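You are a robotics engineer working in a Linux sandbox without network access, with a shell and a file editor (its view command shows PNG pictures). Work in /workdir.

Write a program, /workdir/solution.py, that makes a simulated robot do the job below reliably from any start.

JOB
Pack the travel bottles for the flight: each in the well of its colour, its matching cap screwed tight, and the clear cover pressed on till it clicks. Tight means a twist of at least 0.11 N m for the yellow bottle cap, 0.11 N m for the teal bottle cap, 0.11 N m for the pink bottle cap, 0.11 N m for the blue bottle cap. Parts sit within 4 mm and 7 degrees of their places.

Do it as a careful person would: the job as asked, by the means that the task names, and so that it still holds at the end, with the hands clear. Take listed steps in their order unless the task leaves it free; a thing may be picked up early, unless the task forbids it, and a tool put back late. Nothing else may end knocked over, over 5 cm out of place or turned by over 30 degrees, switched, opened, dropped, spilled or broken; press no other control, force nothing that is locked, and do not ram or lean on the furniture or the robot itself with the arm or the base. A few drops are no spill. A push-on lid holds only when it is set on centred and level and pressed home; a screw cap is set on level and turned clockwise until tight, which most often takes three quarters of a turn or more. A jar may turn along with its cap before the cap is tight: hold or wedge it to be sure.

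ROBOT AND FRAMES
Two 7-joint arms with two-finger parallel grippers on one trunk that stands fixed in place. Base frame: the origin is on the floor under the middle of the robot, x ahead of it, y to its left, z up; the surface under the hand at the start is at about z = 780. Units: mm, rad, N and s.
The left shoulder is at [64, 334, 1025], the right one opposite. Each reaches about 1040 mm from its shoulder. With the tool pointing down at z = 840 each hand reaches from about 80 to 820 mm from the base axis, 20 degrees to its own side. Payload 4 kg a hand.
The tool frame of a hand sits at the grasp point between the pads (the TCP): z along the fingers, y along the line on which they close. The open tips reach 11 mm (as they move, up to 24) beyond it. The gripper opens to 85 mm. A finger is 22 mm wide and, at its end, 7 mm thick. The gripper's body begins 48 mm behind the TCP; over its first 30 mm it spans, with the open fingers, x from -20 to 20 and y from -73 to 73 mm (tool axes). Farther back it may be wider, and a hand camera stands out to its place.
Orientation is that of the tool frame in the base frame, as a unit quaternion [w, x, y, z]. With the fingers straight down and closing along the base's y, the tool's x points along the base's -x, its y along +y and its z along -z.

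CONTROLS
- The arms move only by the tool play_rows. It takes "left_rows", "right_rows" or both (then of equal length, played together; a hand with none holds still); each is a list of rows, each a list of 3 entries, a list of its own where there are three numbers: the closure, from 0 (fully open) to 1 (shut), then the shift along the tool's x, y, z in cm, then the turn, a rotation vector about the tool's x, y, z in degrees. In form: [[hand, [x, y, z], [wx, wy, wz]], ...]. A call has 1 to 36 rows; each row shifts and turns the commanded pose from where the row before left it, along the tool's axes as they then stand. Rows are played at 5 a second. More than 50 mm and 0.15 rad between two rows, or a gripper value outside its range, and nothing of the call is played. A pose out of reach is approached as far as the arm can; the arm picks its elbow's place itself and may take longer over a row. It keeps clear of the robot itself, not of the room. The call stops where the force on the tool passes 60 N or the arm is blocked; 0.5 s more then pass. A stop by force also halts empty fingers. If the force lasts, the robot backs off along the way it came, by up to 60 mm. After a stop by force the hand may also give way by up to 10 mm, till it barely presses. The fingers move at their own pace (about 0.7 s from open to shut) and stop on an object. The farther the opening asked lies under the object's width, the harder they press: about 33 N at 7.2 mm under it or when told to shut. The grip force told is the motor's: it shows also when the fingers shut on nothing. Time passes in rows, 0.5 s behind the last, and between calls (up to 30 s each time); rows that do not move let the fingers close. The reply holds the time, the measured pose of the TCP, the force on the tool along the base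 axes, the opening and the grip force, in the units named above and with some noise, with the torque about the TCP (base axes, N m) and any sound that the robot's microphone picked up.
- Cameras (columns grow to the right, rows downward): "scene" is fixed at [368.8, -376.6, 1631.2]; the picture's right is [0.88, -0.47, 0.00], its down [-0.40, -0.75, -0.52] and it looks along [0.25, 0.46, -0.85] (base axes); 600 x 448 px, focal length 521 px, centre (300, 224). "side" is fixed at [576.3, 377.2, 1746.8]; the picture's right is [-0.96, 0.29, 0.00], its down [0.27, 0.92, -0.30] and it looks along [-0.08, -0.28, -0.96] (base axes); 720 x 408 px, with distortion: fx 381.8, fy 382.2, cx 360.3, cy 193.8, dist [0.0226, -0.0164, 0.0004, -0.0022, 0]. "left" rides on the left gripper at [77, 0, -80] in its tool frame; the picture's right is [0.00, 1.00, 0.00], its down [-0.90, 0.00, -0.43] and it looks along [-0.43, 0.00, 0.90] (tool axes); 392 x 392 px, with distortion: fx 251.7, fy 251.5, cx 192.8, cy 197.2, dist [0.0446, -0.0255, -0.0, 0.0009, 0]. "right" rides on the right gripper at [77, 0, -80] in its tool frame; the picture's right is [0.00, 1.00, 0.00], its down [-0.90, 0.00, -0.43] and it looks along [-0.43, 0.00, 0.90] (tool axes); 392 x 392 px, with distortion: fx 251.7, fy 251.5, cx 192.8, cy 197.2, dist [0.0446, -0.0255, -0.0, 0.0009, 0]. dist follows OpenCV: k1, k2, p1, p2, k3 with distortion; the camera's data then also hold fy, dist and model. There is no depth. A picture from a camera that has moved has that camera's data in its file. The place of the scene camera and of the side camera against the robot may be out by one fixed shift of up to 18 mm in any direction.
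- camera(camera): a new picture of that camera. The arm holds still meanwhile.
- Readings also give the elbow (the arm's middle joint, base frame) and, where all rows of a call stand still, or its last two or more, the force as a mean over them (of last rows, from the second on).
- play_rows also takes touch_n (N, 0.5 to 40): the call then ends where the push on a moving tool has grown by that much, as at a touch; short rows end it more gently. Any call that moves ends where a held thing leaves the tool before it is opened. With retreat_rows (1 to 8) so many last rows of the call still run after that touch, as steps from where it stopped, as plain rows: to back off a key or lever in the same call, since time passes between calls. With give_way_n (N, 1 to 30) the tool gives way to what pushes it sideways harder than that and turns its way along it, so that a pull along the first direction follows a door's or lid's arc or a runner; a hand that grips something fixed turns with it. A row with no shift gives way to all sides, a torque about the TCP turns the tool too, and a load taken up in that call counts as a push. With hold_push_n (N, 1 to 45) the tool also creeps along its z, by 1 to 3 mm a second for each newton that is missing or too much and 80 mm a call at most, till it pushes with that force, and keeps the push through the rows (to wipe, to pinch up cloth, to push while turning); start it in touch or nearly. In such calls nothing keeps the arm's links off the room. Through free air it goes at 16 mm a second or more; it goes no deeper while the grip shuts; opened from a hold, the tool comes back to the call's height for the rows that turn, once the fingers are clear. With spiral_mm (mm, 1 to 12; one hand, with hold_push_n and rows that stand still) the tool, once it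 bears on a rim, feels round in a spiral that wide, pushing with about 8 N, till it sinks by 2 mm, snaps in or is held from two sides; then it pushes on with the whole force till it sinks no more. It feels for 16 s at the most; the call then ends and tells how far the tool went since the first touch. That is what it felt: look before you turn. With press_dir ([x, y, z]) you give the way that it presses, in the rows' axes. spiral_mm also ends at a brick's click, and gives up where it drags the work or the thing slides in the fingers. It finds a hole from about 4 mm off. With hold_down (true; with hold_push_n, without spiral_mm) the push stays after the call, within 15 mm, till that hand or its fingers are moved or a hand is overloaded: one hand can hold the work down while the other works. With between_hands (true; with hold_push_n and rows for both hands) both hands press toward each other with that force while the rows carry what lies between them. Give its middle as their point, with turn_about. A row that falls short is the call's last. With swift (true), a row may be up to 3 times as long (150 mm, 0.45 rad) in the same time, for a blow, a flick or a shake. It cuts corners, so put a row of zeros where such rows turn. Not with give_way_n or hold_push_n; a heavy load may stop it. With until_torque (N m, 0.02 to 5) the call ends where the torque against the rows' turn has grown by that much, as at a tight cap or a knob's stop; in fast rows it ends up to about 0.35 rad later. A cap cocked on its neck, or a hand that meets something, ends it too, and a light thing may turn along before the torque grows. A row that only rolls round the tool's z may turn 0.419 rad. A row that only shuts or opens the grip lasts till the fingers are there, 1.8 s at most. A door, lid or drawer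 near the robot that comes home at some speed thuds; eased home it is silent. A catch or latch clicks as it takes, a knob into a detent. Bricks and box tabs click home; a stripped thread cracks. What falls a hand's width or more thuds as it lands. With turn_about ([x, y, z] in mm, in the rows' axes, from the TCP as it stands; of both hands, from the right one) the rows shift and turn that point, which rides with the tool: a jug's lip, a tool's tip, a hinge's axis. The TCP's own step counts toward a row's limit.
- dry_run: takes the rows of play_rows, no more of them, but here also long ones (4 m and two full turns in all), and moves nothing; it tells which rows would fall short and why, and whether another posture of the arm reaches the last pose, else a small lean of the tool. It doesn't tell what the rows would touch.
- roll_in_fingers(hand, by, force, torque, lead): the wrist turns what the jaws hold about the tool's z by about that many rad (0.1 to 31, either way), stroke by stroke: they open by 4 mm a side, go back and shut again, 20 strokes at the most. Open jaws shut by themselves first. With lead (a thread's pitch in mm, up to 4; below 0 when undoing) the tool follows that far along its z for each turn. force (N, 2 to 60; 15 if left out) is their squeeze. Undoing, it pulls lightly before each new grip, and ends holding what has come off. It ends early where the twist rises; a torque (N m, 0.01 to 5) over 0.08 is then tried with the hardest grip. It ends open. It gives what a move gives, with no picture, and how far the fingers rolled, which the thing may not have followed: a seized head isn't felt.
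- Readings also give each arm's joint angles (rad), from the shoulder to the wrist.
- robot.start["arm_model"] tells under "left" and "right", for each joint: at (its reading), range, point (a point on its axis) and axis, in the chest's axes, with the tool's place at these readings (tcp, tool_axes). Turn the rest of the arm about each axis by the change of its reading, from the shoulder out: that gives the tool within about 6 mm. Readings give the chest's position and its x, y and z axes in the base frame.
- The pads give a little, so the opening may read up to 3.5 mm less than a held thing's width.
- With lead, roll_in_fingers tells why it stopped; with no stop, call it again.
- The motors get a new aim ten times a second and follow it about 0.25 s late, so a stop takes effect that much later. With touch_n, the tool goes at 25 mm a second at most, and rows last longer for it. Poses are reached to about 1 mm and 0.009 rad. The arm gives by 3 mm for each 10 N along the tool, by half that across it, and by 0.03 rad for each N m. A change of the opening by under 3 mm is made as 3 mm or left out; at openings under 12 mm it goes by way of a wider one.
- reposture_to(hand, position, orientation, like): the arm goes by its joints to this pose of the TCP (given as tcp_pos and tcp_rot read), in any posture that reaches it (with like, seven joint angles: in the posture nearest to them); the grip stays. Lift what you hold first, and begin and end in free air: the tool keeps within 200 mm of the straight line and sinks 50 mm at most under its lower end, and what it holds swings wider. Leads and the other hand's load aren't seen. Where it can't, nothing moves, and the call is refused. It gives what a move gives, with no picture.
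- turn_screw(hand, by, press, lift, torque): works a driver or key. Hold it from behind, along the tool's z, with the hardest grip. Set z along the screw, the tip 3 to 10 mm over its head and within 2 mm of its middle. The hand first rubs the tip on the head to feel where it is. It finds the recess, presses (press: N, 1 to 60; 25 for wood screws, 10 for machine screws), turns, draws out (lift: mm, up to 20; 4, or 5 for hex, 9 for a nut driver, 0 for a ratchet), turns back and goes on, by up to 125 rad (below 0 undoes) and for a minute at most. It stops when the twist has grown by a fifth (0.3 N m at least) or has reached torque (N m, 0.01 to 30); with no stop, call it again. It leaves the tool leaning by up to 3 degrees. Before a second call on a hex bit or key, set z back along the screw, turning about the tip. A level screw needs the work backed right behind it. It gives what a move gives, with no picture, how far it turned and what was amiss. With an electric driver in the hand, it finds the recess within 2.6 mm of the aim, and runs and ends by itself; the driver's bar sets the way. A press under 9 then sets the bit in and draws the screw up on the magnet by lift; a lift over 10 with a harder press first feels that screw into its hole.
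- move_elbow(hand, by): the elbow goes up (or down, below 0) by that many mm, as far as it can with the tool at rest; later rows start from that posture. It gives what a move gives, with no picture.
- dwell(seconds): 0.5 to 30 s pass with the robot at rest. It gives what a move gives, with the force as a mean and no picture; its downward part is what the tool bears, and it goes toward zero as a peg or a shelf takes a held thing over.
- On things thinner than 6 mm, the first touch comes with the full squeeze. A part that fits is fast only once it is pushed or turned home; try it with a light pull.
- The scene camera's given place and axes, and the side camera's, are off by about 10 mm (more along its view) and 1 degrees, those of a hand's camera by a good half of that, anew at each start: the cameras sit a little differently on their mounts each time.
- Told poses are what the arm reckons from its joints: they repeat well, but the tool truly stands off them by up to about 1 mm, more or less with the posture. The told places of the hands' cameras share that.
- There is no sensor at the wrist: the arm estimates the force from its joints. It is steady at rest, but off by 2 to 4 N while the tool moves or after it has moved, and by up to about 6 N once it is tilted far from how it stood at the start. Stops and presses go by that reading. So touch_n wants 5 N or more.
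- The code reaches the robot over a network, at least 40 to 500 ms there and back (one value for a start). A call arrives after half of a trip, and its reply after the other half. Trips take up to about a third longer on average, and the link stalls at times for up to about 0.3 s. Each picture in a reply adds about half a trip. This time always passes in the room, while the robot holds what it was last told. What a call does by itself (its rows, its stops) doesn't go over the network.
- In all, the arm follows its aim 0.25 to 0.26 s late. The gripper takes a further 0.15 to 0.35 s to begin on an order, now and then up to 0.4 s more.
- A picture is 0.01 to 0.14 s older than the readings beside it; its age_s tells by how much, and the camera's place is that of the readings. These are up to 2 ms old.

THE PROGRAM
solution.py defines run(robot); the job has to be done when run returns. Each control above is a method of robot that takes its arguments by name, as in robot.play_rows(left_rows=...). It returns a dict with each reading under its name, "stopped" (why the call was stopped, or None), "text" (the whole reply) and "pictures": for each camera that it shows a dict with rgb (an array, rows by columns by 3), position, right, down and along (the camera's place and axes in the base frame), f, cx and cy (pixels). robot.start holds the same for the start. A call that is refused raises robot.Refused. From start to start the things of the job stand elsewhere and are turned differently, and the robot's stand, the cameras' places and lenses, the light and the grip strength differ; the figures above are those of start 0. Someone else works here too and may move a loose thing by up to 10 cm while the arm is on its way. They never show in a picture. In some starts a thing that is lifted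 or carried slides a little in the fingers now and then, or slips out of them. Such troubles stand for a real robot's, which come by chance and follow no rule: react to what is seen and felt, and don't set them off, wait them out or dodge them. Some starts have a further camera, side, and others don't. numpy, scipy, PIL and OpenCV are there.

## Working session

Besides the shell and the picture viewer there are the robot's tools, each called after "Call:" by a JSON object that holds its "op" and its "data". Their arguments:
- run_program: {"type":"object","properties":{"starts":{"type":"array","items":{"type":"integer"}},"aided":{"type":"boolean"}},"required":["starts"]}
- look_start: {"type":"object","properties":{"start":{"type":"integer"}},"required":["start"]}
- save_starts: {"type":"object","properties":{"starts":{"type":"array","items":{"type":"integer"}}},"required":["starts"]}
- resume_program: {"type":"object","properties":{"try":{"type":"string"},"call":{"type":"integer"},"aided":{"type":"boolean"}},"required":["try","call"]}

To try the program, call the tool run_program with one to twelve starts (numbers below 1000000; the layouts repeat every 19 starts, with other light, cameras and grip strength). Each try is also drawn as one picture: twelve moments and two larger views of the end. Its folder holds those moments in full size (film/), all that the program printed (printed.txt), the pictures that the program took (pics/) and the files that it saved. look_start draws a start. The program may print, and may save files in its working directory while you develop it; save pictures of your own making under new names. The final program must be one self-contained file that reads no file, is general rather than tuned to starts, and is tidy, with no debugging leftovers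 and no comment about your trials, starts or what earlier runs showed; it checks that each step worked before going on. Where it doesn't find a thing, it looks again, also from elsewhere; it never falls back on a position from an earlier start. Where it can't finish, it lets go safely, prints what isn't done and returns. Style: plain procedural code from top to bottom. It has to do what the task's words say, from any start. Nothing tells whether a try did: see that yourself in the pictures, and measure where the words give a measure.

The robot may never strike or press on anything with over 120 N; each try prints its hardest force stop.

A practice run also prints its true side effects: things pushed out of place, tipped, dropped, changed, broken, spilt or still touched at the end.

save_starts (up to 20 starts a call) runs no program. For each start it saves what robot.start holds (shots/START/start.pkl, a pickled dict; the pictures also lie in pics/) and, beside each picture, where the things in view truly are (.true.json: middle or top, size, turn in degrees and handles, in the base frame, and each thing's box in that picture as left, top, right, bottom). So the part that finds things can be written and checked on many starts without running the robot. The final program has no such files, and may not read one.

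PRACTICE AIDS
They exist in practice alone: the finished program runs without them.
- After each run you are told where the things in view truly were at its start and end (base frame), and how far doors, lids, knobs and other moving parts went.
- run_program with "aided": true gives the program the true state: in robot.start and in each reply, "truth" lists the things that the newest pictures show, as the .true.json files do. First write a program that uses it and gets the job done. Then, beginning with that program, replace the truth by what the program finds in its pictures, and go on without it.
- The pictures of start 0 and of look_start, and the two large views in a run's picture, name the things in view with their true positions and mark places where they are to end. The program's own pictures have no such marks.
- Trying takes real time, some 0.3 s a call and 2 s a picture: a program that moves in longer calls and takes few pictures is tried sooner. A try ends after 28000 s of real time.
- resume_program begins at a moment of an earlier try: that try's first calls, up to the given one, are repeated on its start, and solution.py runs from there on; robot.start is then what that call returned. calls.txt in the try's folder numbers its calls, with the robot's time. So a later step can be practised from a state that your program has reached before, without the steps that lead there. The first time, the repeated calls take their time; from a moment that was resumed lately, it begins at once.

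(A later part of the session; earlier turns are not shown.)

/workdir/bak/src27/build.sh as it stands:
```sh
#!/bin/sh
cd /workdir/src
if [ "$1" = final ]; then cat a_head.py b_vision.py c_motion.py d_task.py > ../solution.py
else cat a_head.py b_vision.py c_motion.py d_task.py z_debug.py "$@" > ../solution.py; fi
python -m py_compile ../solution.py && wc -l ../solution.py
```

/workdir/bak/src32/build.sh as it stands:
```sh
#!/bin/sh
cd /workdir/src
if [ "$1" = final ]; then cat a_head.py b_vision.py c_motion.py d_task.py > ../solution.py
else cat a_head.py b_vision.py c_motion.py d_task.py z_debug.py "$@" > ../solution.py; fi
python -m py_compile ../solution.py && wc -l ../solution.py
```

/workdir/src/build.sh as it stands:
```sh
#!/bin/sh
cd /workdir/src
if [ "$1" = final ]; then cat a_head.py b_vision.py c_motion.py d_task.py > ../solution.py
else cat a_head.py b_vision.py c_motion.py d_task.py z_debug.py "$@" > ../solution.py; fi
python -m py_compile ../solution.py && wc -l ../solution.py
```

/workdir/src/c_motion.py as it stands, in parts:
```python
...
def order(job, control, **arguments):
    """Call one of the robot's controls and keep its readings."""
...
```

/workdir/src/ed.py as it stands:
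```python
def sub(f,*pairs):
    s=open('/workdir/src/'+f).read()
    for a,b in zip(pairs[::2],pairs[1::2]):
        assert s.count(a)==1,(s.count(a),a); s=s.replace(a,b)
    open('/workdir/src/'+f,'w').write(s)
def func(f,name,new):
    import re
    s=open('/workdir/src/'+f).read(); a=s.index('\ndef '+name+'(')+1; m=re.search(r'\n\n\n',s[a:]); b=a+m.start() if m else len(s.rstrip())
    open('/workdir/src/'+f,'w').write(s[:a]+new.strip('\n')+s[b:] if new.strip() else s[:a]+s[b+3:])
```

```bash
cd /workdir/src && cat b_vision.py
```

```text
# ---------------------------------------------------------------- pictures

def ramp(value, zero, one):
    return np.clip((value - zero) / (one - zero), 0, 1)


def colour_cast(pictures):
    """A camera's tint, taken from the commonest greyish colour that it sees: the felt."""
    small = np.vstack([cv2.resize(p['rgb'], (49, 49), interpolation=cv2.INTER_AREA) for p in pictures])
    logs = np.log(small.reshape(-1, 3) + 6.)
    tints, felt = logs @ OPPONENT.T, FELT_TINT
    for spread in (.15, .1, .1, .06, .06, .04, .04):
        weight = np.exp(-.5 * ((tints - felt) ** 2).sum(1) / spread ** 2) * (logs.mean(1) > 3.7) + 1e-9
        felt = weight @ tints / weight.sum()
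    return np.float32(felt - FELT_TINT)


def colour_maps(rgb, cast):
    """Maps in which each kind of outline shows as a step of about 1."""
    smooth = cv2.GaussianBlur(np.float32(rgb), (0, 0), .7)
    logs = np.log(smooth + 6) - cast @ OPPONENT
    tint, value = logs @ OPPONENT.T, smooth.max(2)
    maps = {'light': 1.5 * logs.min(2), 'shade': 1.5 * logs.max(2), 'tint': tint}
    allowance = defaultdict(lambda: 1, dict.fromkeys(WASHED_OUT, 1 + .6 * ramp(value, 220, 240)))
    for colour, (hue, spread, pale, vivid) in SHADES.items():
        cap, bottle = colour + ' cap', colour + ' bottle'
        along, across = np.float32(rigid(turn=(0, 0, hue))[:2, :2].T)
        saturation = tint @ along
        match = ramp(abs(tint @ across) / (.012 + spread * abs(saturation)) / allowance[bottle], 1.5, .6)
        strong = match * ramp(saturation, *vivid)
        tinted = match * ramp(saturation * allowance[bottle], *pale)
        tinted *= ramp(value, 25, 50) * ramp(smooth[..., 0], 255, 248)
        maps[cap] = match * ramp(saturation * allowance[cap], *vivid)
        maps[bottle] = tinted * (1 - strong) + .5 * maps['light']
        maps[colour + ' rim'] = match * ramp(saturation, pale[1], vivid[1]) * value / np.median(smooth)
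        maps[colour] = cv2.medianBlur(tinted * (1 - cv2.dilate(strong, None, iterations=2)), 5)
    return maps


def camera_pose(picture):
    pose = rigid(picture['position'])
    pose[:3, :3] = Rotation.from_matrix(np.c_[picture['right'], picture['down'], picture['along']]).as_matrix()
    return pose


def pixels(view, pose, points):
    """Where the points of a thing at this pose show in a view."""
    seen = apply(view['from_base'] @ pose, points)
    flat = seen[..., :2] / np.maximum(seen[..., 2:], 5)
    r2 = np.minimum((flat ** 2).sum(-1, keepdims=True), 1.5)
    k1, k2, p1, p2 = view.get('dist', np.zeros(5))[:4]
    flat = flat * (1 + k1 * r2 + k2 * r2 ** 2 + 2 * (flat @ [p2, p1])[..., None]) + r2 * [p2, p1]
    return flat * [view['f'], view.get('fy', view['f'])] + [view['cx'], view['cy']]


def point_at(view, pixel, z):
    """The point at height z that shows at a pixel."""
    lens = np.array([[view['f'], 0, view['cx']], [0, view.get('fy', view['f']), view['cy']], [0, 0, 1]])
    flat = cv2.undistortPoints(np.float64([[pixel]]), lens, np.float64(view.get('dist', np.zeros(5))))
    eye = inv(view['from_base'])
    ray = eye[:3, :3] @ np.append(flat, 1)
    return eye[:3, 3] + ray * (z - eye[2, 3]) / min(ray[2], -.05)


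def sample(image, at):
    return cv2.remap(image, np.float32(at), None, cv2.INTER_LINEAR, borderMode=cv2.BORDER_REPLICATE)


def silhouette(view, pose, solids, grown=0):
    mask = np.zeros(view['rgb'].shape[:2], np.uint8)
    for solid in solids:
        cv2.fillConvexPoly(mask, cv2.convexHull(np.int32(pixels(view, pose, solid).round())), 1)
    return cv2.dilate(mask, None, iterations=grown)


def seated(caddy, names):
    return {name: caddy @ seat(name) for name in names}


def behind(view, things):
    """The view with the given things counted among what hides the sight."""
    masks = [silhouette(view, pose, SOLIDS[kind_of(name)], 3) for name, pose in things.items()]
    return dict(view, hidden=np.max(masks + [view['hidden']], axis=0))


def traces(view, pose, parts, most=200):
    """Per part, samples along its outline: (points, pixels, outward normals, which are in sight)."""
    corners = [np.float32(pixels(view, pose, points)) for points, _, _ in parts]
    for (points, _, _), at in zip(parts, corners):
        seen = apply(view['from_base'] @ pose, points)
        first = cv2.convexHull(np.float32(seen[:, :2] / np.maximum(seen[:, 2:], 5)), returnPoints=False).ravel()
        second = np.roll(first, -1)
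        side = at[second] - at[first]
        length = norm(side, axis=1) + 1e-6
        ends = np.cumsum(length)
        stops = np.linspace(0, ends[-1], int(np.clip(ends[-1] / 2.5, 16, most)), endpoint=False)
        k = np.searchsorted(ends, stops + 1e-3).clip(0, len(ends) - 1)
        share = ((ends[k] - stops) / length[k])[:, None]
        on = points[first[k]] * share + points[second[k]] * (1 - share)
        where = pixels(view, pose, on)
        visible = sample(view['hidden'], where[None])[0] == 0
        if np.ptp(points[:, 2]) == 0:
            visible &= inv(view['from_base'] @ pose)[2, 3] / points[0, 2] > 1
        if points is BOTTLE_BODY or points is BOTTLE_NECK:
            other = cv2.convexHull(corners[points is BOTTLE_BODY])
            visible &= [cv2.pointPolygonTest(other, tuple(pixel), True) < -1 for pixel in where]
        yield on, where, (side[:, ::-1] * [1, -1] / length[:, None])[k], visible


def likeness(view, name, pose, shifts=np.zeros((1, 2))):
    """How much of a thing's outline shows (up to 1), for each shift of it in the picture."""
    parts, total, count = outlines_of(name), np.zeros(len(shifts)), 1e-6
    for (_, key, sign), (_, at, out, visible) in zip(parts, traces(view, pose, parts, 44)):
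        count += visible.sum() + .25 * sample(view['hidden'], at[None]).sum()
        if visible.any():
            at, out, image = at[visible] + shifts[:, None], 2.5 * out[visible], view['maps'][key]
            total += np.tanh(4 * sign * (sample(image, at - out) - sample(image, at + out))).sum(1)
    return total / count


def edges_near(view, pose, parts, reach):
    """The nearest fitting edge across each outline sample: rows of point, normal, offset, weight."""
    found, steps = [np.zeros((0, 7))], np.arange(-2 * reach - 1, 2 * reach + 1.1, .5)
    middles = steps[2:-2]
    for (_, key, sign), (on, at, out, visible) in zip(parts, traces(view, pose, parts)):
        across = at[:, None] + steps[:, None] * out[:, None]
        profile, colours = sample(view['maps'][key], across), np.float32(sample(view['rgb'], across))
        change = norm(colours[:, :-4] - colours[:, 4:], axis=2)
        fall = np.maximum(sign * (profile[:, :-4] - profile[:, 4:]), 0)
        fall = fall if sign else change / (colours[:, 2:-2].mean(2) + 10)
        best = (fall * np.exp(-.5 * (middles / reach) ** 2)).argmax(1)
        peak = change ** 4 * (abs(middles - middles[best, None]) < 2.1) + 1e-6
        offset = (at * out).sum(1) + peak @ middles / peak.sum(1)
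        found.append(np.c_[on, out, offset, ramp(fall[np.arange(len(at)), best], .05, .35)][visible])
    return np.vstack(found)


def fit(views, name, poses_for, spread, reach=4, guide=None):
    """Fit a thing's edges. poses_for(x) gives its pose for each view; x is expected within spread."""
    parts, x, stiffness = outlines_of(name) + creases_of(name), np.zeros(len(spread)), np.float64(spread) ** -2
    for reach in np.geomspace(reach, 1.3, 7):
        edges = [edges_near(view, pose, parts, reach) for view, pose in zip(views, guide or poses_for(x))]

        def misses(x):
            return np.concatenate([(pixels(view, pose, e[:, :3]) * e[:, 3:5]).sum(1) - e[:, 5]
                                   for view, pose, e in zip(views, poses_for(x), edges)])

        miss, trust = misses(x), .5 * np.concatenate([e[:, 6] for e in edges])
        slope = np.array([(misses(x + nudge) - miss) / .01 for nudge in .01 * np.eye(len(x))])
        weight = trust / reach ** 2
        for _ in range(6):
            pull = slope * weight
            step = -np.linalg.solve(pull @ slope.T + np.diag(stiffness), pull @ miss + stiffness * x)
            weight = trust / (1 + ((miss + step @ slope) / (.4 * reach)) ** 2)
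        x, guide = x + step, None
    return x, 2 * weight.sum() / (len(weight) + 1)


def refined(views, name, pose, spread, frame=None, reach=4):
    """The pose fitted to the views; spread bounds its shift and turn along the axes of frame."""
    frame = rigid(pose[:3, 3]) if frame is None else frame
    local = inv(frame) @ pose

    def poses_for(x):
        return [frame @ rigid(x[:3], x[3:]) @ local] * len(views)

    x, agreement = fit(views, name, poses_for, spread, reach)
    return agreement, poses_for(x)[0]


def slid(view, name, pose, reach):
    """(likeness, pose) after the best level shift of a thing by up to reach."""
    distance = norm((view['from_base'] @ pose)[:3, 3])
    steps = np.arange(0, min(reach * view['f'] / distance, 60), 2.)
    shifts = np.array(list(product(np.r_[steps, -steps[1:]], repeat=2)))
    scores = likeness(view, name, pose, shifts)
    middle = np.vstack([points for points, _, _ in outlines_of(name)]).mean(0)
    place = apply(pose, middle)
    target = point_at(view, pixels(view, pose, middle) + shifts[scores.argmax()], place[2])
    return scores.max(), rigid(target - place) @ pose


def followed(view, name, pose, reach, spread, contents=()):
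    """The exact pose of a thing that should be within reach of the given one."""
    pose = slid(view, name, pose, reach)[1]
    pose = refined([behind(view, seated(pose, contents))], name, pose, spread, reach=3)[1]
    if likeness(view, name, pose)[0] < (.25 if contents else .4):
        raise Trouble(f'the {name} does not show where it should')
    return pose


def spots(view, image, size, z, count):
    """Points at height z where an image has its strongest blobs of about this size."""
    sigma = .3 * size * view['f'] / (inv(view['from_base'])[2, 3] - z)
    blobs = cv2.GaussianBlur(image, (0, 0), sigma) - cv2.GaussianBlur(image, (0, 0), 2.5 * sigma)
    blobs = blobs * (1 - view['hidden'])
    rows, columns = np.nonzero((blobs == cv2.dilate(blobs, np.ones((15, 15)))) & (blobs > .04))
    return [point_at(view, (columns[k], rows[k]), z) for k in np.argsort(-blobs[rows, columns])[:count]]


def covers(view, level, roll, height):
    """Guesses for the cover, rolled this far, with its white handle at this height."""
    white = view['maps']['light'] - 4 * norm(view['maps']['tint'] - FELT_TINT / 2, axis=2)
    return [(posed(handle, yaw) @ rigid(turn=(roll, 0, 0)) @ rigid((0, 0, -55)), 22)
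            for handle in spots(view, np.maximum(white, np.percentile(white, 65)), 24, level + height, 6)
            for yaw in range(0, 360 if roll else 180, 3)]


def guesses(view, name, level):
    """Ways in which a thing may rest where the view shows its colour: (pose, reach of the search)."""
    kind, maps = kind_of(name), view['maps']
    if kind == 'caddy':
        return [(posed(at, yaw) @ rigid((-WELLS['pink'], 0, -16)), 24)
                for at in spots(view, maps['pink rim'], 60, level + 32, 3) for yaw in range(0, 360, 4)]
    if kind == 'cover':
        return covers(view, level, 0, 118) + covers(view, level, 90, 34)
    level -= BOARD_THICKNESS / 2
    if kind == 'cap':
        rests = [(0, 0)] + list(product(range(0, 360, 45), (24, 90)))
        return [(posed(at, yaw, tip), 8) for at in spots(view, maps[name], 30, level + 12, 3) for yaw, tip in rests]
    standing, lying = (spots(view, maps[colour_of(name)], 40, z, 4) + spots(view, maps['light'], 40, z, 2)
                       for z in (level + 50, level + 18))
    return ([(posed(at, yaw), 25) for at in standing for yaw in range(0, 90, 15)]
            + [(posed(at, yaw, 90), 40) for at in lying for yaw in range(0, 360, 12)])


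def tumbled(view, name, level):
    """Guesses for the cover or a bottle that has fallen across the caddy or against something."""
    if name == 'cover':
        return covers(view, level, 12, 122) + covers(view, level, 101, 23)
    return [(posed(at, yaw, tip), 45) for tip, height in ((25, 55), (45, 42), (70, 50), (90, 50), (70, 28), (115, 36))
            for at in spots(view, view['maps'][colour_of(name)], 40, level + height, 2) for yaw in range(0, 360, 12)]


# How far a fit may shift a guess along x, y, z and turn it about them.
FREEDOM = {'caddy': (20, 20, .3, .01, .01, 5), 'cover': (20, 20, 3, .5, .5, 5),
           'bottle': (20, 20, 4, 1, 1, 15), 'cap': (20, 20, 4, .3, .3, 15), 'tumbled': (20, 20, 10, 10, 10, 15)}


def credit(view, name, pose):
    """Up to 1, as a thing at this pose would be in sight and has its own colour there."""
    kind, colour, maps = kind_of(name), colour_of(name), view['maps']
    rim = np.vstack([at for _, at, _, _ in traces(view, pose, outlines_of(name))])
    in_sight = ramp(sample(view['hidden'], rim[None]).mean(), .6, .15)
    inside = silhouette(view, pose, SOLIDS[kind]) > view['hidden']
    if colour not in WELLS or not inside.any():
        return in_sight
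    if kind == 'cap':
        return in_sight * ramp(maps[name][inside].mean(), .2, .5)
    around = silhouette(view, pose, SOLIDS[kind], 8) > silhouette(view, pose, SOLIDS[kind], 2)
    own, *rivals = [(maps[one][inside] ** 3).mean() for one in sorted(WELLS, key=lambda one: one != colour)]
    brighter = ramp(maps['light'][inside] - np.median(maps['light'][around]), 0, .4)
    filled = np.maximum(maps[colour][inside], brighter).mean() - maps[colour][around].mean() / 2
    return in_sight * ramp(own / (own + max(rivals) + .02), .4, .7) * ramp(filled, .3, .7)


def best_pose(view, name, candidates, contents=(), spread=None):
    """(score, pose) of the best of several guesses, each slid and the leading ones fitted."""
    ranked = sorted((slid(view, name, *guess) for guess in candidates), key=lambda result: -result[0])
    ranked = [(score, pose) for score, pose in ranked[:40] if score > .3 and credit(view, name, pose) > .3]
    results = [(0, None)]
    for _, pose in ranked[:3] + [result for result in ranked[3:13] if result[0] > ranked[0][0] - .08]:
        agreement, pose = refined([behind(view, seated(pose, contents))], name, pose, spread or FREEDOM[kind_of(name)])
        results.append((credit(view, name, pose) * (agreement + likeness(view, name, pose)[0]) / 2, pose))
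    return max(results, key=lambda result: result[0])


def right_way_up(view, cap, before):
    """A cap's pose, turned over if its bore shows on top. On its side, it faces as it did before."""
    return max((cap, cap @ rigid(turn=(180, 0, 0))),
               key=lambda pose: 4 * likeness(view, 'bore', pose)[0] + pose[2, 2] + .3 * pose[:3, 2] @ before[:3, 2])
```

```bash
cd /workdir/src && cat c_motion.py
```

```text
# ---------------------------------------------------------------- the arms

SIDES = {'left': 1, 'right': -1}
UPPER_ARM, FOREARM, WRIST_TO_TCP = 421, 314, 309.5
REACH = np.array([265, 722])            # of the wrist from the shoulder
HAND_CAMERA = np.array([77, 0, -80])    # in the tool frame
POINTING_DOWN = rigid(turn=(180, 0, 0))
FULLY_OPEN = 85


def tool_pose(place, yaw=0, lean=0):
    """Tool pointing down, its camera toward yaw, its tip leaning that way by lean."""
    return posed(place, yaw, -lean) @ POINTING_DOWN


def order(job, control, **arguments):
    """Call one of the robot's controls and keep its readings."""
    try:
        reply = getattr(job.robot, control)(**arguments)
    except job.robot.Refused as refusal:
        raise Trouble(f'{control} was refused: {refusal}')
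    job.readings.update(reply)
    return reply


def tool(job):
    pose = rigid(job.readings[job.hand + '_tcp_pos'])
    pose[:3, :3] = Rotation.from_quat(np.roll(job.readings[job.hand + '_tcp_rot'], -1)).as_matrix()
    return pose


def shoulder(job, hand):
    return np.add(job.readings['chest position'], (60, 330 * SIDES[hand], 0))


def nearest_hand(job, place):
    return min(SIDES, key=lambda hand: norm(shoulder(job, hand) - place) - 60 * (hand == job.hand))


def wrist(job, hand, pose):
    """The wrist as seen from the shoulder."""
    return apply(pose, (0, 0, -WRIST_TO_TCP)) - shoulder(job, hand)


def in_reach(job, hand, pose):
    return REACH[0] < norm(wrist(job, hand, pose)) < REACH[1]


def wrist_bend(job, hand, pose):
    """The angle between the forearm and the tool, with the elbow up."""
    arm = wrist(job, hand, pose)
    cosine = (FOREARM ** 2 + arm @ arm - UPPER_ARM ** 2) / (2 * FOREARM * norm(arm))
    slope = angle_between(arm, (0, 0, 1)) + np.degrees(np.arccos(np.clip(cosine, -1, 1)))
    return angle_between(posed((0, 0, 0), heading(arm), slope)[:3, 2], pose[:3, 2])


def leaned_into_reach(job, pose):
    """The pose, with the tool leaned about its TCP as little as its reach takes."""
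    away = pose[:3, 3] - shoulder(job, job.hand)
    cosines = (away @ away + WRIST_TO_TCP ** 2 - REACH ** 2) / (2 * norm(away) * WRIST_TO_TCP)
    angle = angle_between(pose[:3, 2], away)
    excess = angle - np.clip(angle, *np.degrees(np.arccos(cosines.clip(-1, 1))))
    axis = np.cross(pose[:3, 2], away) @ pose[:3, :3]
    return pose @ rigid(turn=excess * axis / norm(axis))


def coordinates(job, hand, pose):
    """Place and yaw, pitch and roll of a tool pose, the yaw on the wrist's side of its end stop."""
    yaw, pitch, roll = Rotation.from_matrix((pose @ POINTING_DOWN)[:3, :3]).as_euler('ZYX', degrees=True)
    ahead = heading(wrist(job, hand, pose))
    return np.r_[pose[:3, 3], ahead + (yaw - ahead + 180) % 360 - 180, pitch, roll]


def way(job, start, end, step, turn=7.5):
    """Reachable tool poses from start on to end, each at most a row from the one before."""
    first, last = coordinates(job, job.hand, start), coordinates(job, job.hand, end)
    fewest = int(max(norm((last - first)[:3]) / step, norm((last - first)[3:]) / turn)) + 1
    for count in range(fewest, 4 * fewest + 4):
        poses = [leaned_into_reach(job, posed(at[:3], at[3], at[4]) @ rigid(turn=(180 + at[5], 0, 0)))
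                 for at in np.linspace(first, last, count + 1)[1:]]
        if all(norm(row(a, b, 0)[2]) < turn + .5 for a, b in zip([start] + poses, poses)):
            break
    return poses


def ways(job, stops, step=42):
    return [pose for start, end in zip(stops, stops[1:]) for pose in way(job, start, end, step)]


def row(start, end, width):
    change = inv(start) @ end
    return [1 - width / FULLY_OPEN, (change[:3, 3] / 10).tolist(),
            Rotation.from_matrix(change[:3, :3]).as_rotvec(degrees=True).tolist()]


def rows_through(job, stops, rest=0, step=42):
    """The rows that lead the working hand through these poses, as arguments for one call each."""
    poses = [tool(job)] + ways(job, [tool(job), *stops], step)
    poses += poses[-1:] * rest
    rows = [row(a, b, job.width[job.hand]) for a, b in zip(poses, poses[1:])]
    return [{job.hand + '_rows': rows[first:first + 36]} for first in range(0, len(rows), 36)]


def move(job, *stops, width=None, rest=0, step=42, **watch):
    """Take the working hand through these poses. A stop that was not watched for is trouble."""
    job.width[job.hand] = width or job.width[job.hand]
    for rows in rows_through(job, stops, rest, step):
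        reply = order(job, 'play_rows', **rows, **watch)
        if reply['stopped'] and not (watch and 'asked' in reply['stopped']):
            raise Trouble(reply['stopped'])
        if reply['stopped']:
            return reply
    if stops and 'out of reach' in reply['text'] and norm((tool(job) - stops[-1])[:3, 3]) > 3:
        raise Trouble('the arm fell short of its aim')
    return reply


def pressed(job, pose, depth):
    """The aim that presses straight down from a pose: the arm gives way upward and a little outward."""
    outward = (pose[:3, 3] - shoulder(job, job.hand)) * (1, 1, 0)
    return rigid(-.2 * depth * outward / norm(outward)) @ raised(pose, -depth)


def hand_balls(width):
    """The gripper with its camera and wrist as balls in the tool frame: rows of x, y, z, radius."""
    finger = [(x, width / 2 + 5, z, 7) for x in (-5, 5) for z in (12, 0, -12)]
    finger += [(0, width / 2 + 8, -30, 14), (0, width / 8 + 41, -62, 22)]
    body = [(0, 0, -95, 42), (0, 0, -140, 45), (0, 0, -190, 50), (0, 0, -250, 55), (80, 0, -92, 30), (55, 0, -115, 25)]
    return np.vstack([finger, np.multiply(finger, (1, -1, 1, 1)), body])


def underside(pose, balls):
    return (apply(pose, balls[:, :3])[:, 2] - balls[:, 3]).min()


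def clearance(job, pose, balls, apart_from):
    """The least gap between balls that ride on a pose and the known things."""
    centres, gaps = apply(pose, balls[:, :3]), [np.inf]
    for name, at in {**job.things, **seated(job.things.get('caddy'), job.inside)}.items():
        if name != apart_from:
            local = (centres - at[:3, 3]) @ at[:3, :3]
            gaps += [(norm(local - local.clip(solid.min(0), solid.max(0)), axis=1) - balls[:, 3]).min()
                     for solid in SOLIDS[kind_of(name)]]
    return min(gaps)


def clear_height(job, pose):
    """The least height at which the tool, posed like this, passes over everything with its load."""
    balls, over_board = hand_balls(job.width[job.hand]), 140
    if job.load:
        box = list(product(*[np.linspace(-size / 2, size / 2, size // 25 + 2) for size in SIZE[kind_of(job.load)]]))
        balls = np.vstack([balls, np.c_[apply(job.grip, box), np.zeros(len(box))]])
        over_board = 18 if kind_of(job.load) == 'cap' else 27
    pose = raised(pose, job.level + over_board - underside(pose, balls))
    while clearance(job, pose, balls, job.load) < 14:
        pose = raised(pose, 10)
    return pose[2, 3]


def route(job, goal):
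    """Stops that lead over the things to a pose. A load stays low, going around them if it can."""
    start, routes = tool(job), []
    x, y = (start - goal)[:2, 3]
    for detour in [], [rigid((x, 0, 0)) @ goal], [rigid((0, y, 0)) @ goal]:
        poses = [start] + ways(job, [start, *detour, goal])
        heights = maximum_filter1d([clear_height(job, pose) for pose in poses], 3)
        if not job.load:
            heights = np.maximum(heights.max(), np.linspace(start[2, 3], goal[2, 3], len(poses)))
        routes.append(((heights - heights.min() + 10).sum(), poses, heights))
    _, poses, heights = min(routes, key=lambda option: option[0])
    return [raised(pose, height - pose[2, 3]) for pose, height in zip(poses, heights)] + [goal]


def travel(job, goal, width=None):
    """Go to a pose over the top of things, by way of a fresh posture where this one will not do."""
    for _ in range(2):
        trials = (order(job, 'dry_run', **rows) for rows in rows_through(job, route(job, goal))[:1])
        if wound_up(job) or any('would fall short' in trial['text'] for trial in trials):
            reposture(job)
        *over, goal = route(job, goal)
        if width and width != job.width[job.hand]:
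            move(job, over.pop(0))
        move(job, *over, goal, width=width, rest=1)
        if not wound_up(job):
            break


def wound_up(job):
    """Whether the shoulder or wrist of an empty hand has swung round toward the end of its range."""
    return not job.load and any(np.abs(job.readings[job.hand + '_joint angles'][0:5:2]) > (1.7, 1.7, 2.2))


def parking(job):
    return tool_pose(shoulder(job, job.hand) + (430, 150 * SIDES[job.hand], 75))


def reposture(job):
    """Rise, and park by the joints, with the elbow up and the wrist in mid range."""
    pose, (x, y, z, yaw, _, _) = parking(job), coordinates(job, job.hand, tool(job))
    with suppress(Trouble):
        move(job, tool_pose((x, y, max(z, pose[2, 3])), yaw))
    with suppress(Trouble):
        order(job, 'reposture_to', hand=job.hand, position=pose[:3, 3].tolist(), like=[0, .3, 0, 1.3, 0, 1.5, 0],
              orientation=np.roll(Rotation.from_matrix(pose[:3, :3]).as_quat(), 1).tolist())


def use(job, hand):
    """Make this the working hand; the other one waits at its side."""
    if hand != job.hand:
        travel(job, parking(job), FULLY_OPEN)
    job.hand = hand


# ---------------------------------------------------------------- looking

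SEEN = {'caddy': .3, 'cover': .5, 'bottle': .5, 'cap': .5}  # the score from which a thing counts as found


def look(job):
    """A view from the working hand: its picture, maps and camera, and what its fingers hide."""
    picture = order(job, 'camera', camera=job.hand)['pictures'][job.hand]
    if job.hand not in job.cast:
        job.cast[job.hand] = colour_cast([picture, job.robot.start['pictures'].get(job.hand, picture)])
    view = mounted(job, dict(picture, hand=job.hand, maps=colour_maps(picture['rgb'], job.cast[job.hand])))
    half, back = job.readings[job.hand + '_opening'] / 2, 9 if job.load else -11
    fingers = [np.array(list(product((back, front), (side * half, side * (half + thick)), along)))
               for side in (-1, 1)
               for front, thick, along in ((11, 12, (-18, 21 - half ** 2 / 180)), (14, 40, (-50, -16)))]
    border = np.pad(np.zeros(np.subtract(picture['rgb'].shape[:2], 6), np.uint8), 3, constant_values=1)
    return dict(view, hidden=silhouette(view, tool(job), fingers, 3) | border)


def mounted(job, view):
    return dict(view, from_base=inv(camera_pose(view) @ job.mount[view['hand']]))


def look_at(job, point, distance, yaw=0, lean=17):
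    """Look at a point, which shows just clear of the fingers; the default lean looks straight down."""
    travel(job, tool_pose(point, yaw, lean) @ rigid(-HAND_CAMERA - distance * np.array([-.29, 0, .957])), FULLY_OPEN)
    return look(job)


def locate(job, view, name, candidates):
    """Note where the view shows a thing, if it does."""
    kind = kind_of(name)
    score, pose = best_pose(view, name, candidates, job.inside if kind == 'caddy' else ())
    if score < {'bottle': .8, 'cover': .65}.get(kind, 0):
        other = best_pose(view, name, tumbled(view, name, job.level), spread=FREEDOM['tumbled'])
        score, pose = other if other[0] > max(score, SEEN[kind]) + .08 else (score, pose)
    if score > SEEN[kind]:
        job.things[name] = right_way_up(view, pose, job.things[name]) if kind == 'cap' else pose
    return score > SEEN[kind]


def survey(job):
    """Look over the whole table."""
    job.overview = []
    for hand in sorted(SIDES, key=lambda hand: hand != job.hand):
        use(job, hand)
        for x, y in (680, 70), (470, 70), (470, 340), (680, 320):
            job.overview.append(look_at(job, (x + job.aside, (y + job.aside) * SIDES[hand], job.level), 410))
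    job.aside = 60 - job.aside


def search_overview(job, name):
    """Note where the last survey shows a thing best, if it does."""
    views = [mounted(job, view) for view in job.overview]
    score, pose = max((best_pose(view, name, guesses(view, name, job.level)) for view in views),
                      key=lambda result: result[0])
    if score > SEEN[kind_of(name)]:
        job.things[name] = pose
    return score > SEEN[kind_of(name)]


def calibrate(job, hand):
    """Find how the hand's camera sits on its mount, from views of the caddy from several sides."""
    use(job, hand)
    views, sightings, side = [], [], SIDES[hand]
    for short, *sight in ((-40, 310, 0, 17), (0, 240, -75 * side, 15), (0, 250, 50 * side, 5), (0, 270, 0, 38),
                          (130, 290, 0, 17), (0, 220, 0, 5)):
        views.append(look_at(job, job.things['caddy'][:3, 3] - (short, 0, 0), *sight))
        depths = [rigid(np.multiply(views[-1]['along'], by)) @ job.things['caddy'] for by in range(-48, 49, 12)]
        _, rough = max((slid(views[-1], 'caddy', pose, 45) for pose in depths), key=lambda result: result[0])
        sightings.append(refined(views[-1:], 'caddy', rough, (20, 20, 20, 1, 1, 5), reach=6)[1])

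    def mount(x):
        return job.mount[hand] @ rigid(x[:3], x[3:6])

    def caddy(x):
        return job.things['caddy'] @ posed(x[6:9], x[9])

    def apparent(x):
        return [inv(view['from_base']) @ inv(camera_pose(view) @ mount(x)) @ caddy(x) for view in views]

    x, _ = fit(views, 'caddy', apparent, (10, 10, 15, 1, 1, 1, 30, 30, 30, 5), guide=sightings)
    if min(likeness(view, 'caddy', pose)[0] for view, pose in zip(views, apparent(x))) < .65:
        raise Trouble(f'the views of the {hand} camera disagree')
    job.mount[hand], job.things['caddy'] = mount(x), caddy(x)
    job.level = job.things['caddy'][2, 3] - SIZE['caddy'][2] / 2
    return True


def home(job, name):
    return job.things['caddy'] @ seat(name)


def is_home(job, name):
    off = inv(home(job, name)) @ job.things[name]
    return norm(off[:2, 3]) < 4.5 and -9 < off[2, 3] < 4 and tilt(off) < 7


def sighted(job, name, place):
    """Look straight down on a place; note where the thing is, if it shows."""
    use(job, nearest_hand(job, place))
    view = look_at(job, (place[0], place[1], job.level), 340 if name == 'cover' else 275)
    alike = [colour + ' bottle' for colour in WELLS] if kind_of(name) == 'bottle' else [name]
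    candidates = [(job.things[name], 15)] + [(home(job, part), 6) for part in alike if part != 'caddy']
    return locate(job, view, name, candidates + guesses(view, name, job.level))


def find(job, name):
    """Get a fresh pose of a thing: from over its last place, else from around, else by a survey."""
    places = [job.things[name][:3, 3] + (x, y, 0) for x, y in ((0, 0), (-100, 0), (0, 120), (0, -120), (70, 0))
              if name in job.things]
    place = next((place for place in places if sighted(job, name, place)), None)
    if place is None:
        survey(job)
        if not search_overview(job, name):
            raise Trouble(f'the {name} is not to be seen')
    if place is None or norm((job.things[name][:3, 3] - place)[:2]) > 25:
        if not sighted(job, name, job.things[name][:3, 3]):
            raise Trouble(f'the {name} is not to be seen from close by')
```

```bash
cd /workdir/src && cat d_task.py
```

```text
# ---------------------------------------------------------------- taking and putting

GRIP_WIDTH = {'bottle': 36, 'cap': 29, 'cover': 60}
SPINS = {'bottle': range(0, 360, 90), 'cap': range(0, 360, 15), 'cover': (90, 270)}
FITTING_LEANS = {'bottle': (0, 10, 20, 30), 'cap': (0, 10, 20), 'cover': (20, 30, 37, 44)}
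SHIFTING_LEANS = (0, 15, -15, 30, -30, 45, -45, 70, -70, 90, -90, 110, -110, 135, -135)
STRAIGHT_RUN = {'bottle': 40, 'cap': 30, 'cover': 110}  # over a goal, to be reached without leaning


def grasp(kind, spin, lean):
    """The tool's pose in the frame of the thing that it grips."""
    height, depth = {'bottle': (14, 10), 'cap': (4 if abs(lean) < 90 else 0, 14), 'cover': (54, 9)}[kind]
    return tool_pose((0, 0, height), spin, lean) @ rigid((0, 0, -depth - 3 * (abs(lean) in (45, 135))))


def effort(job, hand, pose, name, gap):
    """How awkward a tool pose is, the fingers this much wider than the thing; infinite if barred."""
    across, above = -SIDES[hand] * pose[1, 3], raised(pose, STRAIGHT_RUN[kind_of(name)])
    if abs(pose[2, 1]) > .5 or pose[2, 2] > -.55 or across > 290:
        return np.inf
    if not (in_reach(job, hand, pose) and in_reach(job, hand, above)):
        return np.inf
    arm = wrist(job, hand, pose)
    least_bend, most_bend = wrist_bend(job, hand, pose), wrist_bend(job, hand, raised(pose, 110))
    twist = abs(coordinates(job, hand, pose)[3] - heading(arm))
    balls = hand_balls(GRIP_WIDTH[kind_of(name)] + gap)
    room = min(clearance(job, pose, balls, name), underside(pose, balls[balls[:, 3] > 10]) - job.level)
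    from_other_arm = norm(wrist(job, next(other for other in SIDES if other != hand), pose)[:2])
    if twist > 135 or least_bend < 10 or most_bend > 112 or room < -3 or from_other_arm < 320:
        return np.inf
    failures = sum(used == hand and norm((pose - tried) * (50, 50, 50, 1)) < 25 for used, tried in job.tried[name])
    excesses = (3 * (15 - room), (30 - least_bend) / 2, (most_bend - 95) / 2, 25 * (failures - 1),
                (norm(arm) - 690) / 4, (400 - norm(arm)) / 8, (across - 120) / 10)
    return twist / 10 + 100 * abs(pose[2, 1]) + np.maximum(excesses, 0).sum()


def plan(job, name, start, goals, leans):
    """The easiest (hand, grasp to take it by, goal, grasp as it is at the goal), or None."""
    kind, options = kind_of(name), []
    rolls = [rigid(turn=(roll, 0, 0)) for roll in ((0, 14, -14) if kind == 'bottle' else (0,))]
    for hand, lean in product(SIDES, leans):
        grasps = [grasp(kind, spin, lean) for spin in SPINS[kind]]
        rolled = [one @ roll for one in grasps for roll in rolls]
        taking = [effort(job, hand, start @ one, name, 20) for one in rolled]
        for goal in goals if min(taking) < np.inf else []:
            putting = [effort(job, hand, goal @ one, name, 9) for one in grasps]
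            cost = min(taking) + min(putting) + abs(lean) / 4 + norm((goal - start)[:3, 3]) / 30
            options.append((cost, hand, rolled[np.argmin(taking)], goal, grasps[np.argmin(putting)]))
    best = min(options, key=lambda option: option[0], default=[np.inf])
    return best[1:] if best[0] < np.inf else None


def free_spots(job, name):
    """Plain, empty places that both hands reach, those nearest to the thing's home first."""
    patch = np.array([(x, y, 0) for x, y in product(range(-40, 41, 4), repeat=2) if np.hypot(x, y) <= 40])
    room = max(SIZE[kind_of(name)]) / 2 + 35
    found = []
    for x, y in product(range(380, 601, 20), range(-180, 181, 30)):
        if clearance(job, rigid((x, y, job.level + 10)), np.zeros((1, 4)), name) > room:
            for view in (mounted(job, view) for view in job.overview):
                at = pixels(view, rigid((x, y, job.level)), patch)[None]
                if not sample(view['hidden'], at).any() and norm(sample(view['maps']['tint'], at)[0].std(0)) < .06:
                    found.append((x, y))
                    break
    return sorted(found, key=lambda spot: norm(home(job, name)[:2, 3] - spot))


def plan_shift(job, name):
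    """A plan that leaves a thing upright on a free spot, or else lying so that it can be stood up."""
    _, width, height = SIZE[kind_of(name)]
    places = free_spots(job, name)
    places = places[:3] + places[3::max(1, len(places) // 5)]
    along = heading(job.things['caddy'][:3, 0])
    upright = [posed((*at, job.level + height / 2), along + turn) for at in places for turn in (0, 30, -30)]
    standing_up = plan(job, name, job.things[name], upright, SHIFTING_LEANS)
    if standing_up:
        return standing_up
    tipped = rigid(turn=(90, 0, 0) if name == 'cover' else (0, 90, 0))
    lying = [posed((*at, job.level + width / 2), along + turn) @ tipped for at in places for turn in (0, 180)]
    lying = [pose for pose in lying if plan(job, name, pose, upright[::4], (45, -45))]
    return plan(job, name, job.things[name], lying, SHIFTING_LEANS)


def holds(job, kind):
    return abs(job.readings[job.hand + '_opening'] + 1 - GRIP_WIDTH[kind]) < 4


def grip(job, name):
    move(job, width=GRIP_WIDTH[kind_of(name)] - 14, rest=2)
    if not holds(job, kind_of(name)):
        raise Trouble(f'the fingers did not get the {name}')


def reach_in(job, pose):
    move(job, pose @ rigid((0, 0, -50)), pose, touch_n=10)
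    if norm((tool(job) - pose)[:3, 3]) > 5:
        raise Trouble('the hand met something on its way down')


def take(job, name, hand, taking, putting):
    """Grip a thing, after a last look at it from just above."""
    kind = kind_of(name)
    use(job, hand)
    travel(job, job.things[name] @ taking @ rigid((0, 0, -65)), GRIP_WIDTH[kind] + 22)
    view = look(job)
    drops = (0, 6) if kind == 'cover' else (0,)     # the cover is sought on the board, but may lie beside it
    pose = max((slid(view, name, raised(job.things[name], -drop), 8) for drop in drops), key=lambda one: one[0])[1]
    job.things[name] = followed(view, name, pose, 2, (10, 10, 2, .5, .5, .5 if kind == 'cap' else 4))
    reach_in(job, job.things[name] @ taking)
    grip(job, name)
    job.load, job.grip = name, inv(putting)


def carry(job, goal):
    """Bring the load to a goal, or over what is there; see how it sits in the fingers by then."""
    name, pose = job.load, goal @ inv(job.grip)
    move(job, raised(tool(job), 20), step=12)
    travel(job, raised(pose, max(0, clear_height(job, pose) - pose[2, 3])))
    if not holds(job, kind_of(name)):
        raise Trouble(f'the {name} slipped out of the fingers')
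    view = look(job)
    measure_grip(job, view)
    return behind(view, {name: tool(job) @ job.grip})


def measure_grip(job, view):
    """Fit the load's pose in the tool frame: it may have slid down between the pads."""
    expected, pads = tool(job) @ job.grip, posed(tool(job)[:3, 3], heading(tool(job)[:3, 0]))
    name = 'held bottle' if kind_of(job.load) == 'bottle' else job.load
    fits = []
    for slide in range(0, 21, 5):
        agreement, pose = refined([view], name, raised(expected, -slide), (.5, 1, 4, .1, .1, .2), pads, 5)
        mouth = likeness(view, 'mouth', pose)[0] if name == 'held bottle' else 0
        fits.append((agreement + mouth / 5 - abs(pose - expected)[2, 3] / 80, pose))
    job.grip = inv(tool(job)) @ max(fits, key=lambda result: result[0])[1]


def lower(job, goal, within=6):
    """Lower the load till it rests within this much of the goal. Where it catches, feel to the sides."""
    pose = goal @ inv(job.grip)
    move(job, *route(job, pose)[:-1], rest=1)
    for attempt, (x, y) in enumerate([(0, 0), (-2, 0), (2, 0), (0, 2), (0, -2), (0, 0)]):
        if attempt:
            move(job, raised(tool(job), 6), rigid((x, y, tool(job)[2, 3] + 6 - pose[2, 3])) @ pose, rest=1)
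        if not move(job, rigid((x, y, -within - 4)) @ pose, touch_n=6)['stopped']:
            raise Trouble(f'the {job.load} found nothing to rest on')
        job.things[job.load] = tool(job) @ job.grip
        if tool(job)[2, 3] < pose[2, 3] + within:
            return
    raise Trouble(f'the {job.load} does not go down to its place')


def release(job, kind):
    """Open the fingers a little and draw them back."""
    job.load = None
    move(job, width=GRIP_WIDTH[kind] + 9, rest=2)
    move(job, tool(job) @ rigid((0, 0, -55)), step=20, rest=1)


def set_down(job, goal):
    """Stand the load on a free spot, be that on the board or on the table beside it."""
    carry(job, raised(goal, 20))
    lower(job, goal, within=BOARD_THICKNESS + 6)
    release(job, kind_of(job.load))


def draw_clear(job, name):
    """Pinch a hemmed-in cap any way round, or a lying bottle by either end, and slide it into the open."""
    kind, thing = kind_of(name), job.things[name]
    pinches, turns = ([(42, -8), (-33, 14)], 2) if kind == 'bottle' else ([(0, 16)], 24)
    yaws = heading(thing[:3, 2]) + np.arange(turns) * 360 / turns
    options = [(hand, tool_pose(apply(thing, (0, 0, z)), yaw, lean) @ rigid((0, 0, -14)), name, gap)
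               for hand, (z, gap), yaw, lean in product(SIDES, pinches, yaws, (0, 20, -20, 40))]
    hand, pose, _, gap = min(options, key=lambda option: effort(job, *option))
    if kind == 'cover' or effort(job, hand, pose, name, gap) == np.inf:
        raise Trouble(f'no hand can take the {name} as it lies')
    job.tried[name].append((hand, pose))
    use(job, hand)
    travel(job, pose @ rigid((0, 0, -65)), GRIP_WIDTH[kind] + gap)
    reach_in(job, pose)
    move(job, width=12, rest=2)
    shifts = [rigid(45 * posed((0, 0, 0), yaw)[:3, 0]) for yaw in range(0, 360, 30)]
    away = max(shifts, key=lambda shift: clearance(job, shift @ thing, np.zeros((1, 4)), name))
    move(job, away @ raised(tool(job), 2), step=10)
    job.things[name] = away @ thing
    release(job, kind)


def fetch(job, name):
    """Take a thing so that it can be put home. If it first has to be shifted, do only that."""
    askew = kind_of(name) == 'cap' and 45 < abs(tilt(job.things[name]) - 90) < 80
    if askew:
        job.things[name] = posed(job.things[name][:3, 3], 0, 180 * (tilt(job.things[name]) > 90))
    direct = not askew and plan(job, name, job.things[name], [home(job, name)], FITTING_LEANS[kind_of(name)])
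    chosen = direct or plan_shift(job, name)
    if not chosen:
        draw_clear(job, name)
        return False
    hand, taking, goal, putting = chosen
    job.tried[name] += [(hand, job.things[name] @ taking), (hand, goal @ putting)]
    take(job, name, hand, taking, putting)
    if not direct:
        set_down(job, goal)
    return bool(direct)


def get_clear(job):
    """After trouble: put down what the hand still holds, and draw it back."""
    name = job.load
    if name:
        job.things[name] = tool(job) @ job.grip
    if name and holds(job, kind_of(name)):
        move(job, raised(tool(job), 20), step=10)
        job.grip = inv(tool(job)) @ job.things[name]    # to be safe, reckon that it hangs that much lower
    if name and holds(job, kind_of(name)):
        rest = job.level + SIZE[kind_of(name)][2] / 2
        goals = [posed((*at, rest), heading(job.things[name][:3, 0])) for at in free_spots(job, name)]
        goals = [goal for goal in goals if effort(job, job.hand, goal @ inv(job.grip), name, 9) < np.inf]
        for goal in goals[:1]:
            with suppress(Trouble):
                travel(job, raised(goal, 30) @ inv(job.grip))
        if not move(job, raised(tool(job), job.level - tool(job)[2, 3]), touch_n=6)['stopped']:
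            raise Trouble(f'the {name} could not be put down')
        job.things[name] = tool(job) @ job.grip
    job.load = None
    move(job, width=min(max(job.width[job.hand], job.readings[job.hand + '_opening'] + 10), FULLY_OPEN), rest=2)
    if tool(job)[2, 3] < job.level + 150:
        with suppress(Trouble):
            move(job, tool(job) @ rigid((0, 0, -55)), step=20)


# ---------------------------------------------------------------- the steps of the job

THREAD_PITCH = 3
TIGHT = .3          # N m to stop at: well over the 0.11 asked for and over the reading's noise
THREAD_END = 720    # the turn from where a cap is laid on to where it bottoms
STROKE = 128
BEARING = 10        # how far the aim is sunk while turning, so that the caddy does not turn along
ON_THE_LEVEL = (10, 10, .3, .1, .1, 3)  # how a thing may have moved that still stands where it stood


def track_caddy(job, view):
    job.things['caddy'] = followed(view, 'caddy', job.things['caddy'], 12, ON_THE_LEVEL, job.inside)


def bring_up(job, back, up):
    """Carry the load to the near side of the caddy, this far short of its seat; the view from there."""
    across = job.things['caddy'][:3, 1]
    return carry(job, rigid((0, 0, up) - back * np.sign(across[0]) * across) @ home(job, job.load))


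def seat_bottle(job, name):
    """Stand a bottle in its well."""
    find(job, name)
    if not is_home(job, name):
        if not fetch(job, name):
            return False
        track_caddy(job, bring_up(job, 76, 44))
        lower(job, home(job, name), within=15)
        release(job, 'bottle')
        job.things[name] = followed(look(job), name, home(job, name), 6, ON_THE_LEVEL)
        if not is_home(job, name):
            raise Trouble(f'the {name} does not stand in its well')
    job.inside.append(name)
    return True


def neck_of(job, view, name):
    """Where the view shows that a cap has to go: on the mouth of its bottle."""
    bottle = home(job, colour_of(name) + ' bottle')
    return followed(view, 'mouth', bottle, 6, (3, 3, .01, .01, .01, .01)) @ inv(bottle) @ home(job, name)


def seat_cap(job, name):
    """Lay a cap level on the neck of its bottle."""
    find(job, name)
    if not is_home(job, name):
        if not fetch(job, name):
            return False
        lower(job, neck_of(job, bring_up(job, 72, 28), name))
        release(job, 'cap')
        job.turned[name] = 0
    return True


def turn_cap(job, name, axis, by, pace):
    """Turn the gripped cap clockwise, bearing down on it; whether its torque stopped the wrist."""
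    start = tool(job)
    arc = [axis @ posed((0, 0, -THREAD_PITCH * angle / 360), -angle) @ inv(axis) @ start
           for angle in np.linspace(0, by, int(by / pace) + 2)]
    bearing_down = [pressed(job, pose, BEARING) for pose in arc]
    stopped = move(job, *bearing_down, arc[-1], until_torque=TIGHT)['stopped']
    job.turned[name] += heading(start[:3, 0]) - heading(tool(job)[:3, 0])
    return bool(stopped)


def stroke(job, name, axis):
    """One stroke of the wrist, slow toward the thread's end; whether the cap is tight.

    The arm's own friction can set off the torque stop too. So a stop counts only if it comes
    again and again with hardly any turn between, and more often still short of the thread's end.
    """
    end, stops = job.turned[name] + STROKE, 0
    while stops or job.turned[name] < end - 8:
        before, free = job.turned[name], THREAD_END - 15 - job.turned[name]
        by, pace = (min(end - before, free), 4) if free > 4 and not stops else (24, .75)
        stopped = turn_cap(job, name, axis, by, pace)
        stops = stopped * (1 + stops * (job.turned[name] - before < 4))
        if stops >= (4 if job.turned[name] > THREAD_END else 7):
            return True
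    return False


def screw_cap(job, name):
    """Screw a cap down on its bottle till it is tight."""
    def axis():
        return raised(rigid(home(job, name)[:3, 3]), -THREAD_PITCH * min(job.turned[name], THREAD_END) / 360)

    use(job, min(SIDES, key=lambda hand: norm(shoulder(job, hand) - axis()[:3, 3])))
    first = heading(axis()[:3, 3] - shoulder(job, job.hand)) + STROKE / 2
    lean = next((lean for lean in range(0, 30, 3) if in_reach(job, job.hand, axis() @ grasp('cap', first, lean))), 30)
    travel(job, raised(axis(), 45) @ grasp('cap', 0, lean), GRIP_WIDTH['cap'] + 14)
    view = look(job)
    track_caddy(job, behind(view, {name: axis()}))
    job.things[name] = followed(view, name, axis(), 6, ON_THE_LEVEL)
    if not is_home(job, name):
        raise Trouble(f'the {name} does not lie on its bottle')
    move(job, raised(axis(), 25) @ grasp('cap', first, lean))
    tight = False
    while not tight:
        if job.turned[name] > THREAD_END + 400:
            job.turned[name] = 0
            raise Trouble(f'the {name} turns without getting tight')
        move(job, axis() @ grasp('cap', first, lean))
        grip(job, name)
        tight = stroke(job, name, axis())
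        move(job, width=GRIP_WIDTH['cap'] + 9, rest=2)
    release(job, 'cap')
    job.things[name] = followed(look(job), name, axis(), 4, ON_THE_LEVEL)
    job.inside.append(name)
    return True


def close_bottle(job, name):
    return seat_cap(job, name) and screw_cap(job, name)


def press_cover(job, name):
    """Set the cover on the caddy and press, harder each time, till it clicks."""
    find(job, name)
    lies_on = is_home(job, name)
    if not fetch(job, name):
        return False
    if not lies_on:
        track_caddy(job, bring_up(job, 125, 16))
        job.readings['heard'] = ''
        lower(job, raised(home(job, name), 2))
    job.load = None
    for depth in 22, 32, 42, 52:
        move(job, pressed(job, tool(job), depth), tool(job), step=4)
        if 'snap' in job.readings['heard']:
            release(job, 'cover')
            job.inside.append(name)
            return True
    raise Trouble('the cover did not click')


def nearest_first(job, names):
    return sorted(names, key=lambda name: norm((job.things.get(name, rigid()) - job.things['caddy'])[:2, 3]))


def recover(job, subject):
    """After trouble: get clear and see where the caddy is, unless the cover has come to veil it."""
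    get_clear(job)
    if subject == 'cover':
        find(job, 'cover')
    if subject != 'cover' or norm((job.things['cover'] - job.things['caddy'])[:2, 3]) > 100:
        find(job, 'caddy')
    job.in_doubt = False


def persist(job, step, subjects):
    """Repeat a step till it is done for all subjects; one that keeps failing waits for the others."""
    pending, attempts = list(subjects), defaultdict(int)
    last = Trouble('a thing could not be brought within reach')
    while pending:
        subject = min(pending, key=lambda one: attempts[one] // 5)
        attempts[subject] += 1
        if attempts[subject] > 15:
            raise last
        try:
            if job.in_doubt:
                recover(job, subject)
            if step(job, subject):
                pending.remove(subject)
        except Trouble as trouble:
            last, job.in_doubt = trouble, True


def run(robot):
    job = SimpleNamespace(
        robot=robot,
        readings=dict(robot.start, heard=''),
        hand=None,                                  # the working hand
        load=None,                                  # the thing that it carries
        grip=None,                                  # the load's pose in the tool frame
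        width=dict.fromkeys(SIDES, FULLY_OPEN),     # the opening last asked of each gripper
        mount=dict.fromkeys(SIDES, np.eye(4)),      # how each hand's camera sits off its told place
        cast={},                                    # the colour cast of each hand's camera
        level=TABLE_HEIGHT + BOARD_THICKNESS,       # the height of the board under the caddy
        overview=[],                                # the views of the last survey
        aside=0,                                    # how far the next survey's viewpoints are shifted
        things={},                                  # the last known pose of each thing
        inside=[],                                  # the parts that are packed
        turned=defaultdict(float),                  # how far each cap is screwed down
        tried=defaultdict(list),                    # the tool poses that were tried for each thing
        in_doubt=False)                             # whether the last step ended in trouble
    bottles, caps = [colour + ' bottle' for colour in WELLS], [colour + ' cap' for colour in WELLS]
    parts = bottles + caps + ['cover']
    try:
        for hand in SIDES:
            job.hand = hand
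            reposture(job)
        survey(job)
        job.in_doubt = not search_overview(job, 'caddy')
        persist(job, calibrate, SIDES)
        for name in parts:
            search_overview(job, name)
        persist(job, seat_bottle, nearest_first(job, bottles))
        persist(job, close_bottle, caps)
        persist(job, press_cover, ['cover'])
    except Trouble as trouble:
        print(f'Stopped: {trouble}. Not done:', ', '.join(name for name in parts if name not in job.inside))
    with suppress(Trouble):
        get_clear(job)
        travel(job, parking(job), FULLY_OPEN)
```

```bash
cd /workdir/src && mkdir -p ../bak/src39 && cp *.py build.sh ../bak/src39/ && ./build.sh final && cd .. && awk 'length>120{print FILENAME": "FNR}' solution.py; python -m pyflakes solution.py 2>&1 | head; python - <<'E'
import ast,re,collections
s=open('/workdir/solution.py').read()
t=ast.parse(s)
names=[]
for n in t.body:
    if isinstance(n,(ast.FunctionDef,ast.ClassDef)): names.append(n.name)
    elif isinstance(n,ast.Assign):
        for x in n.targets:
            for y in ast.walk(x):
                if isinstance(y,ast.Name): names.append(y.id)
    elif isinstance(n,(ast.Import,ast.ImportFrom)):
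        for a in n.names: names.append(a.asname or a.name)
for n in names:
    if len(re.findall(r'\b'+n+r'\b',s))<2: print('unused',n)
print([l for l in s.splitlines() if re.search(r'truth|open\(|pickle|trial|debug',l)])
E
```

```text
1174 ../solution.py
python3.13: No module named pyflakes
unused run
["        trials = (order(job, 'dry_run', **rows) for rows in rows_through(job, route(job, goal))[:1])", "        if wound_up(job) or any('would fall short' in trial['text'] for trial in trials):"]
```

```bash
cd /workdir/src && python - <<'E'
from ed import *
sub('c_motion.py',"trials = (order(job, 'dry_run'","checks = (order(job, 'dry_run'","in trial['text'] for trial in trials)","in check['text'] for check in checks)")
E
./build.sh final; grep -n "checks" ../solution.py
```

```text
1174 ../solution.py
581:        checks = (order(job, 'dry_run', **rows) for rows in rows_through(job, route(job, goal))[:1])
582:        if wound_up(job) or any('would fall short' in check['text'] for check in checks):
```

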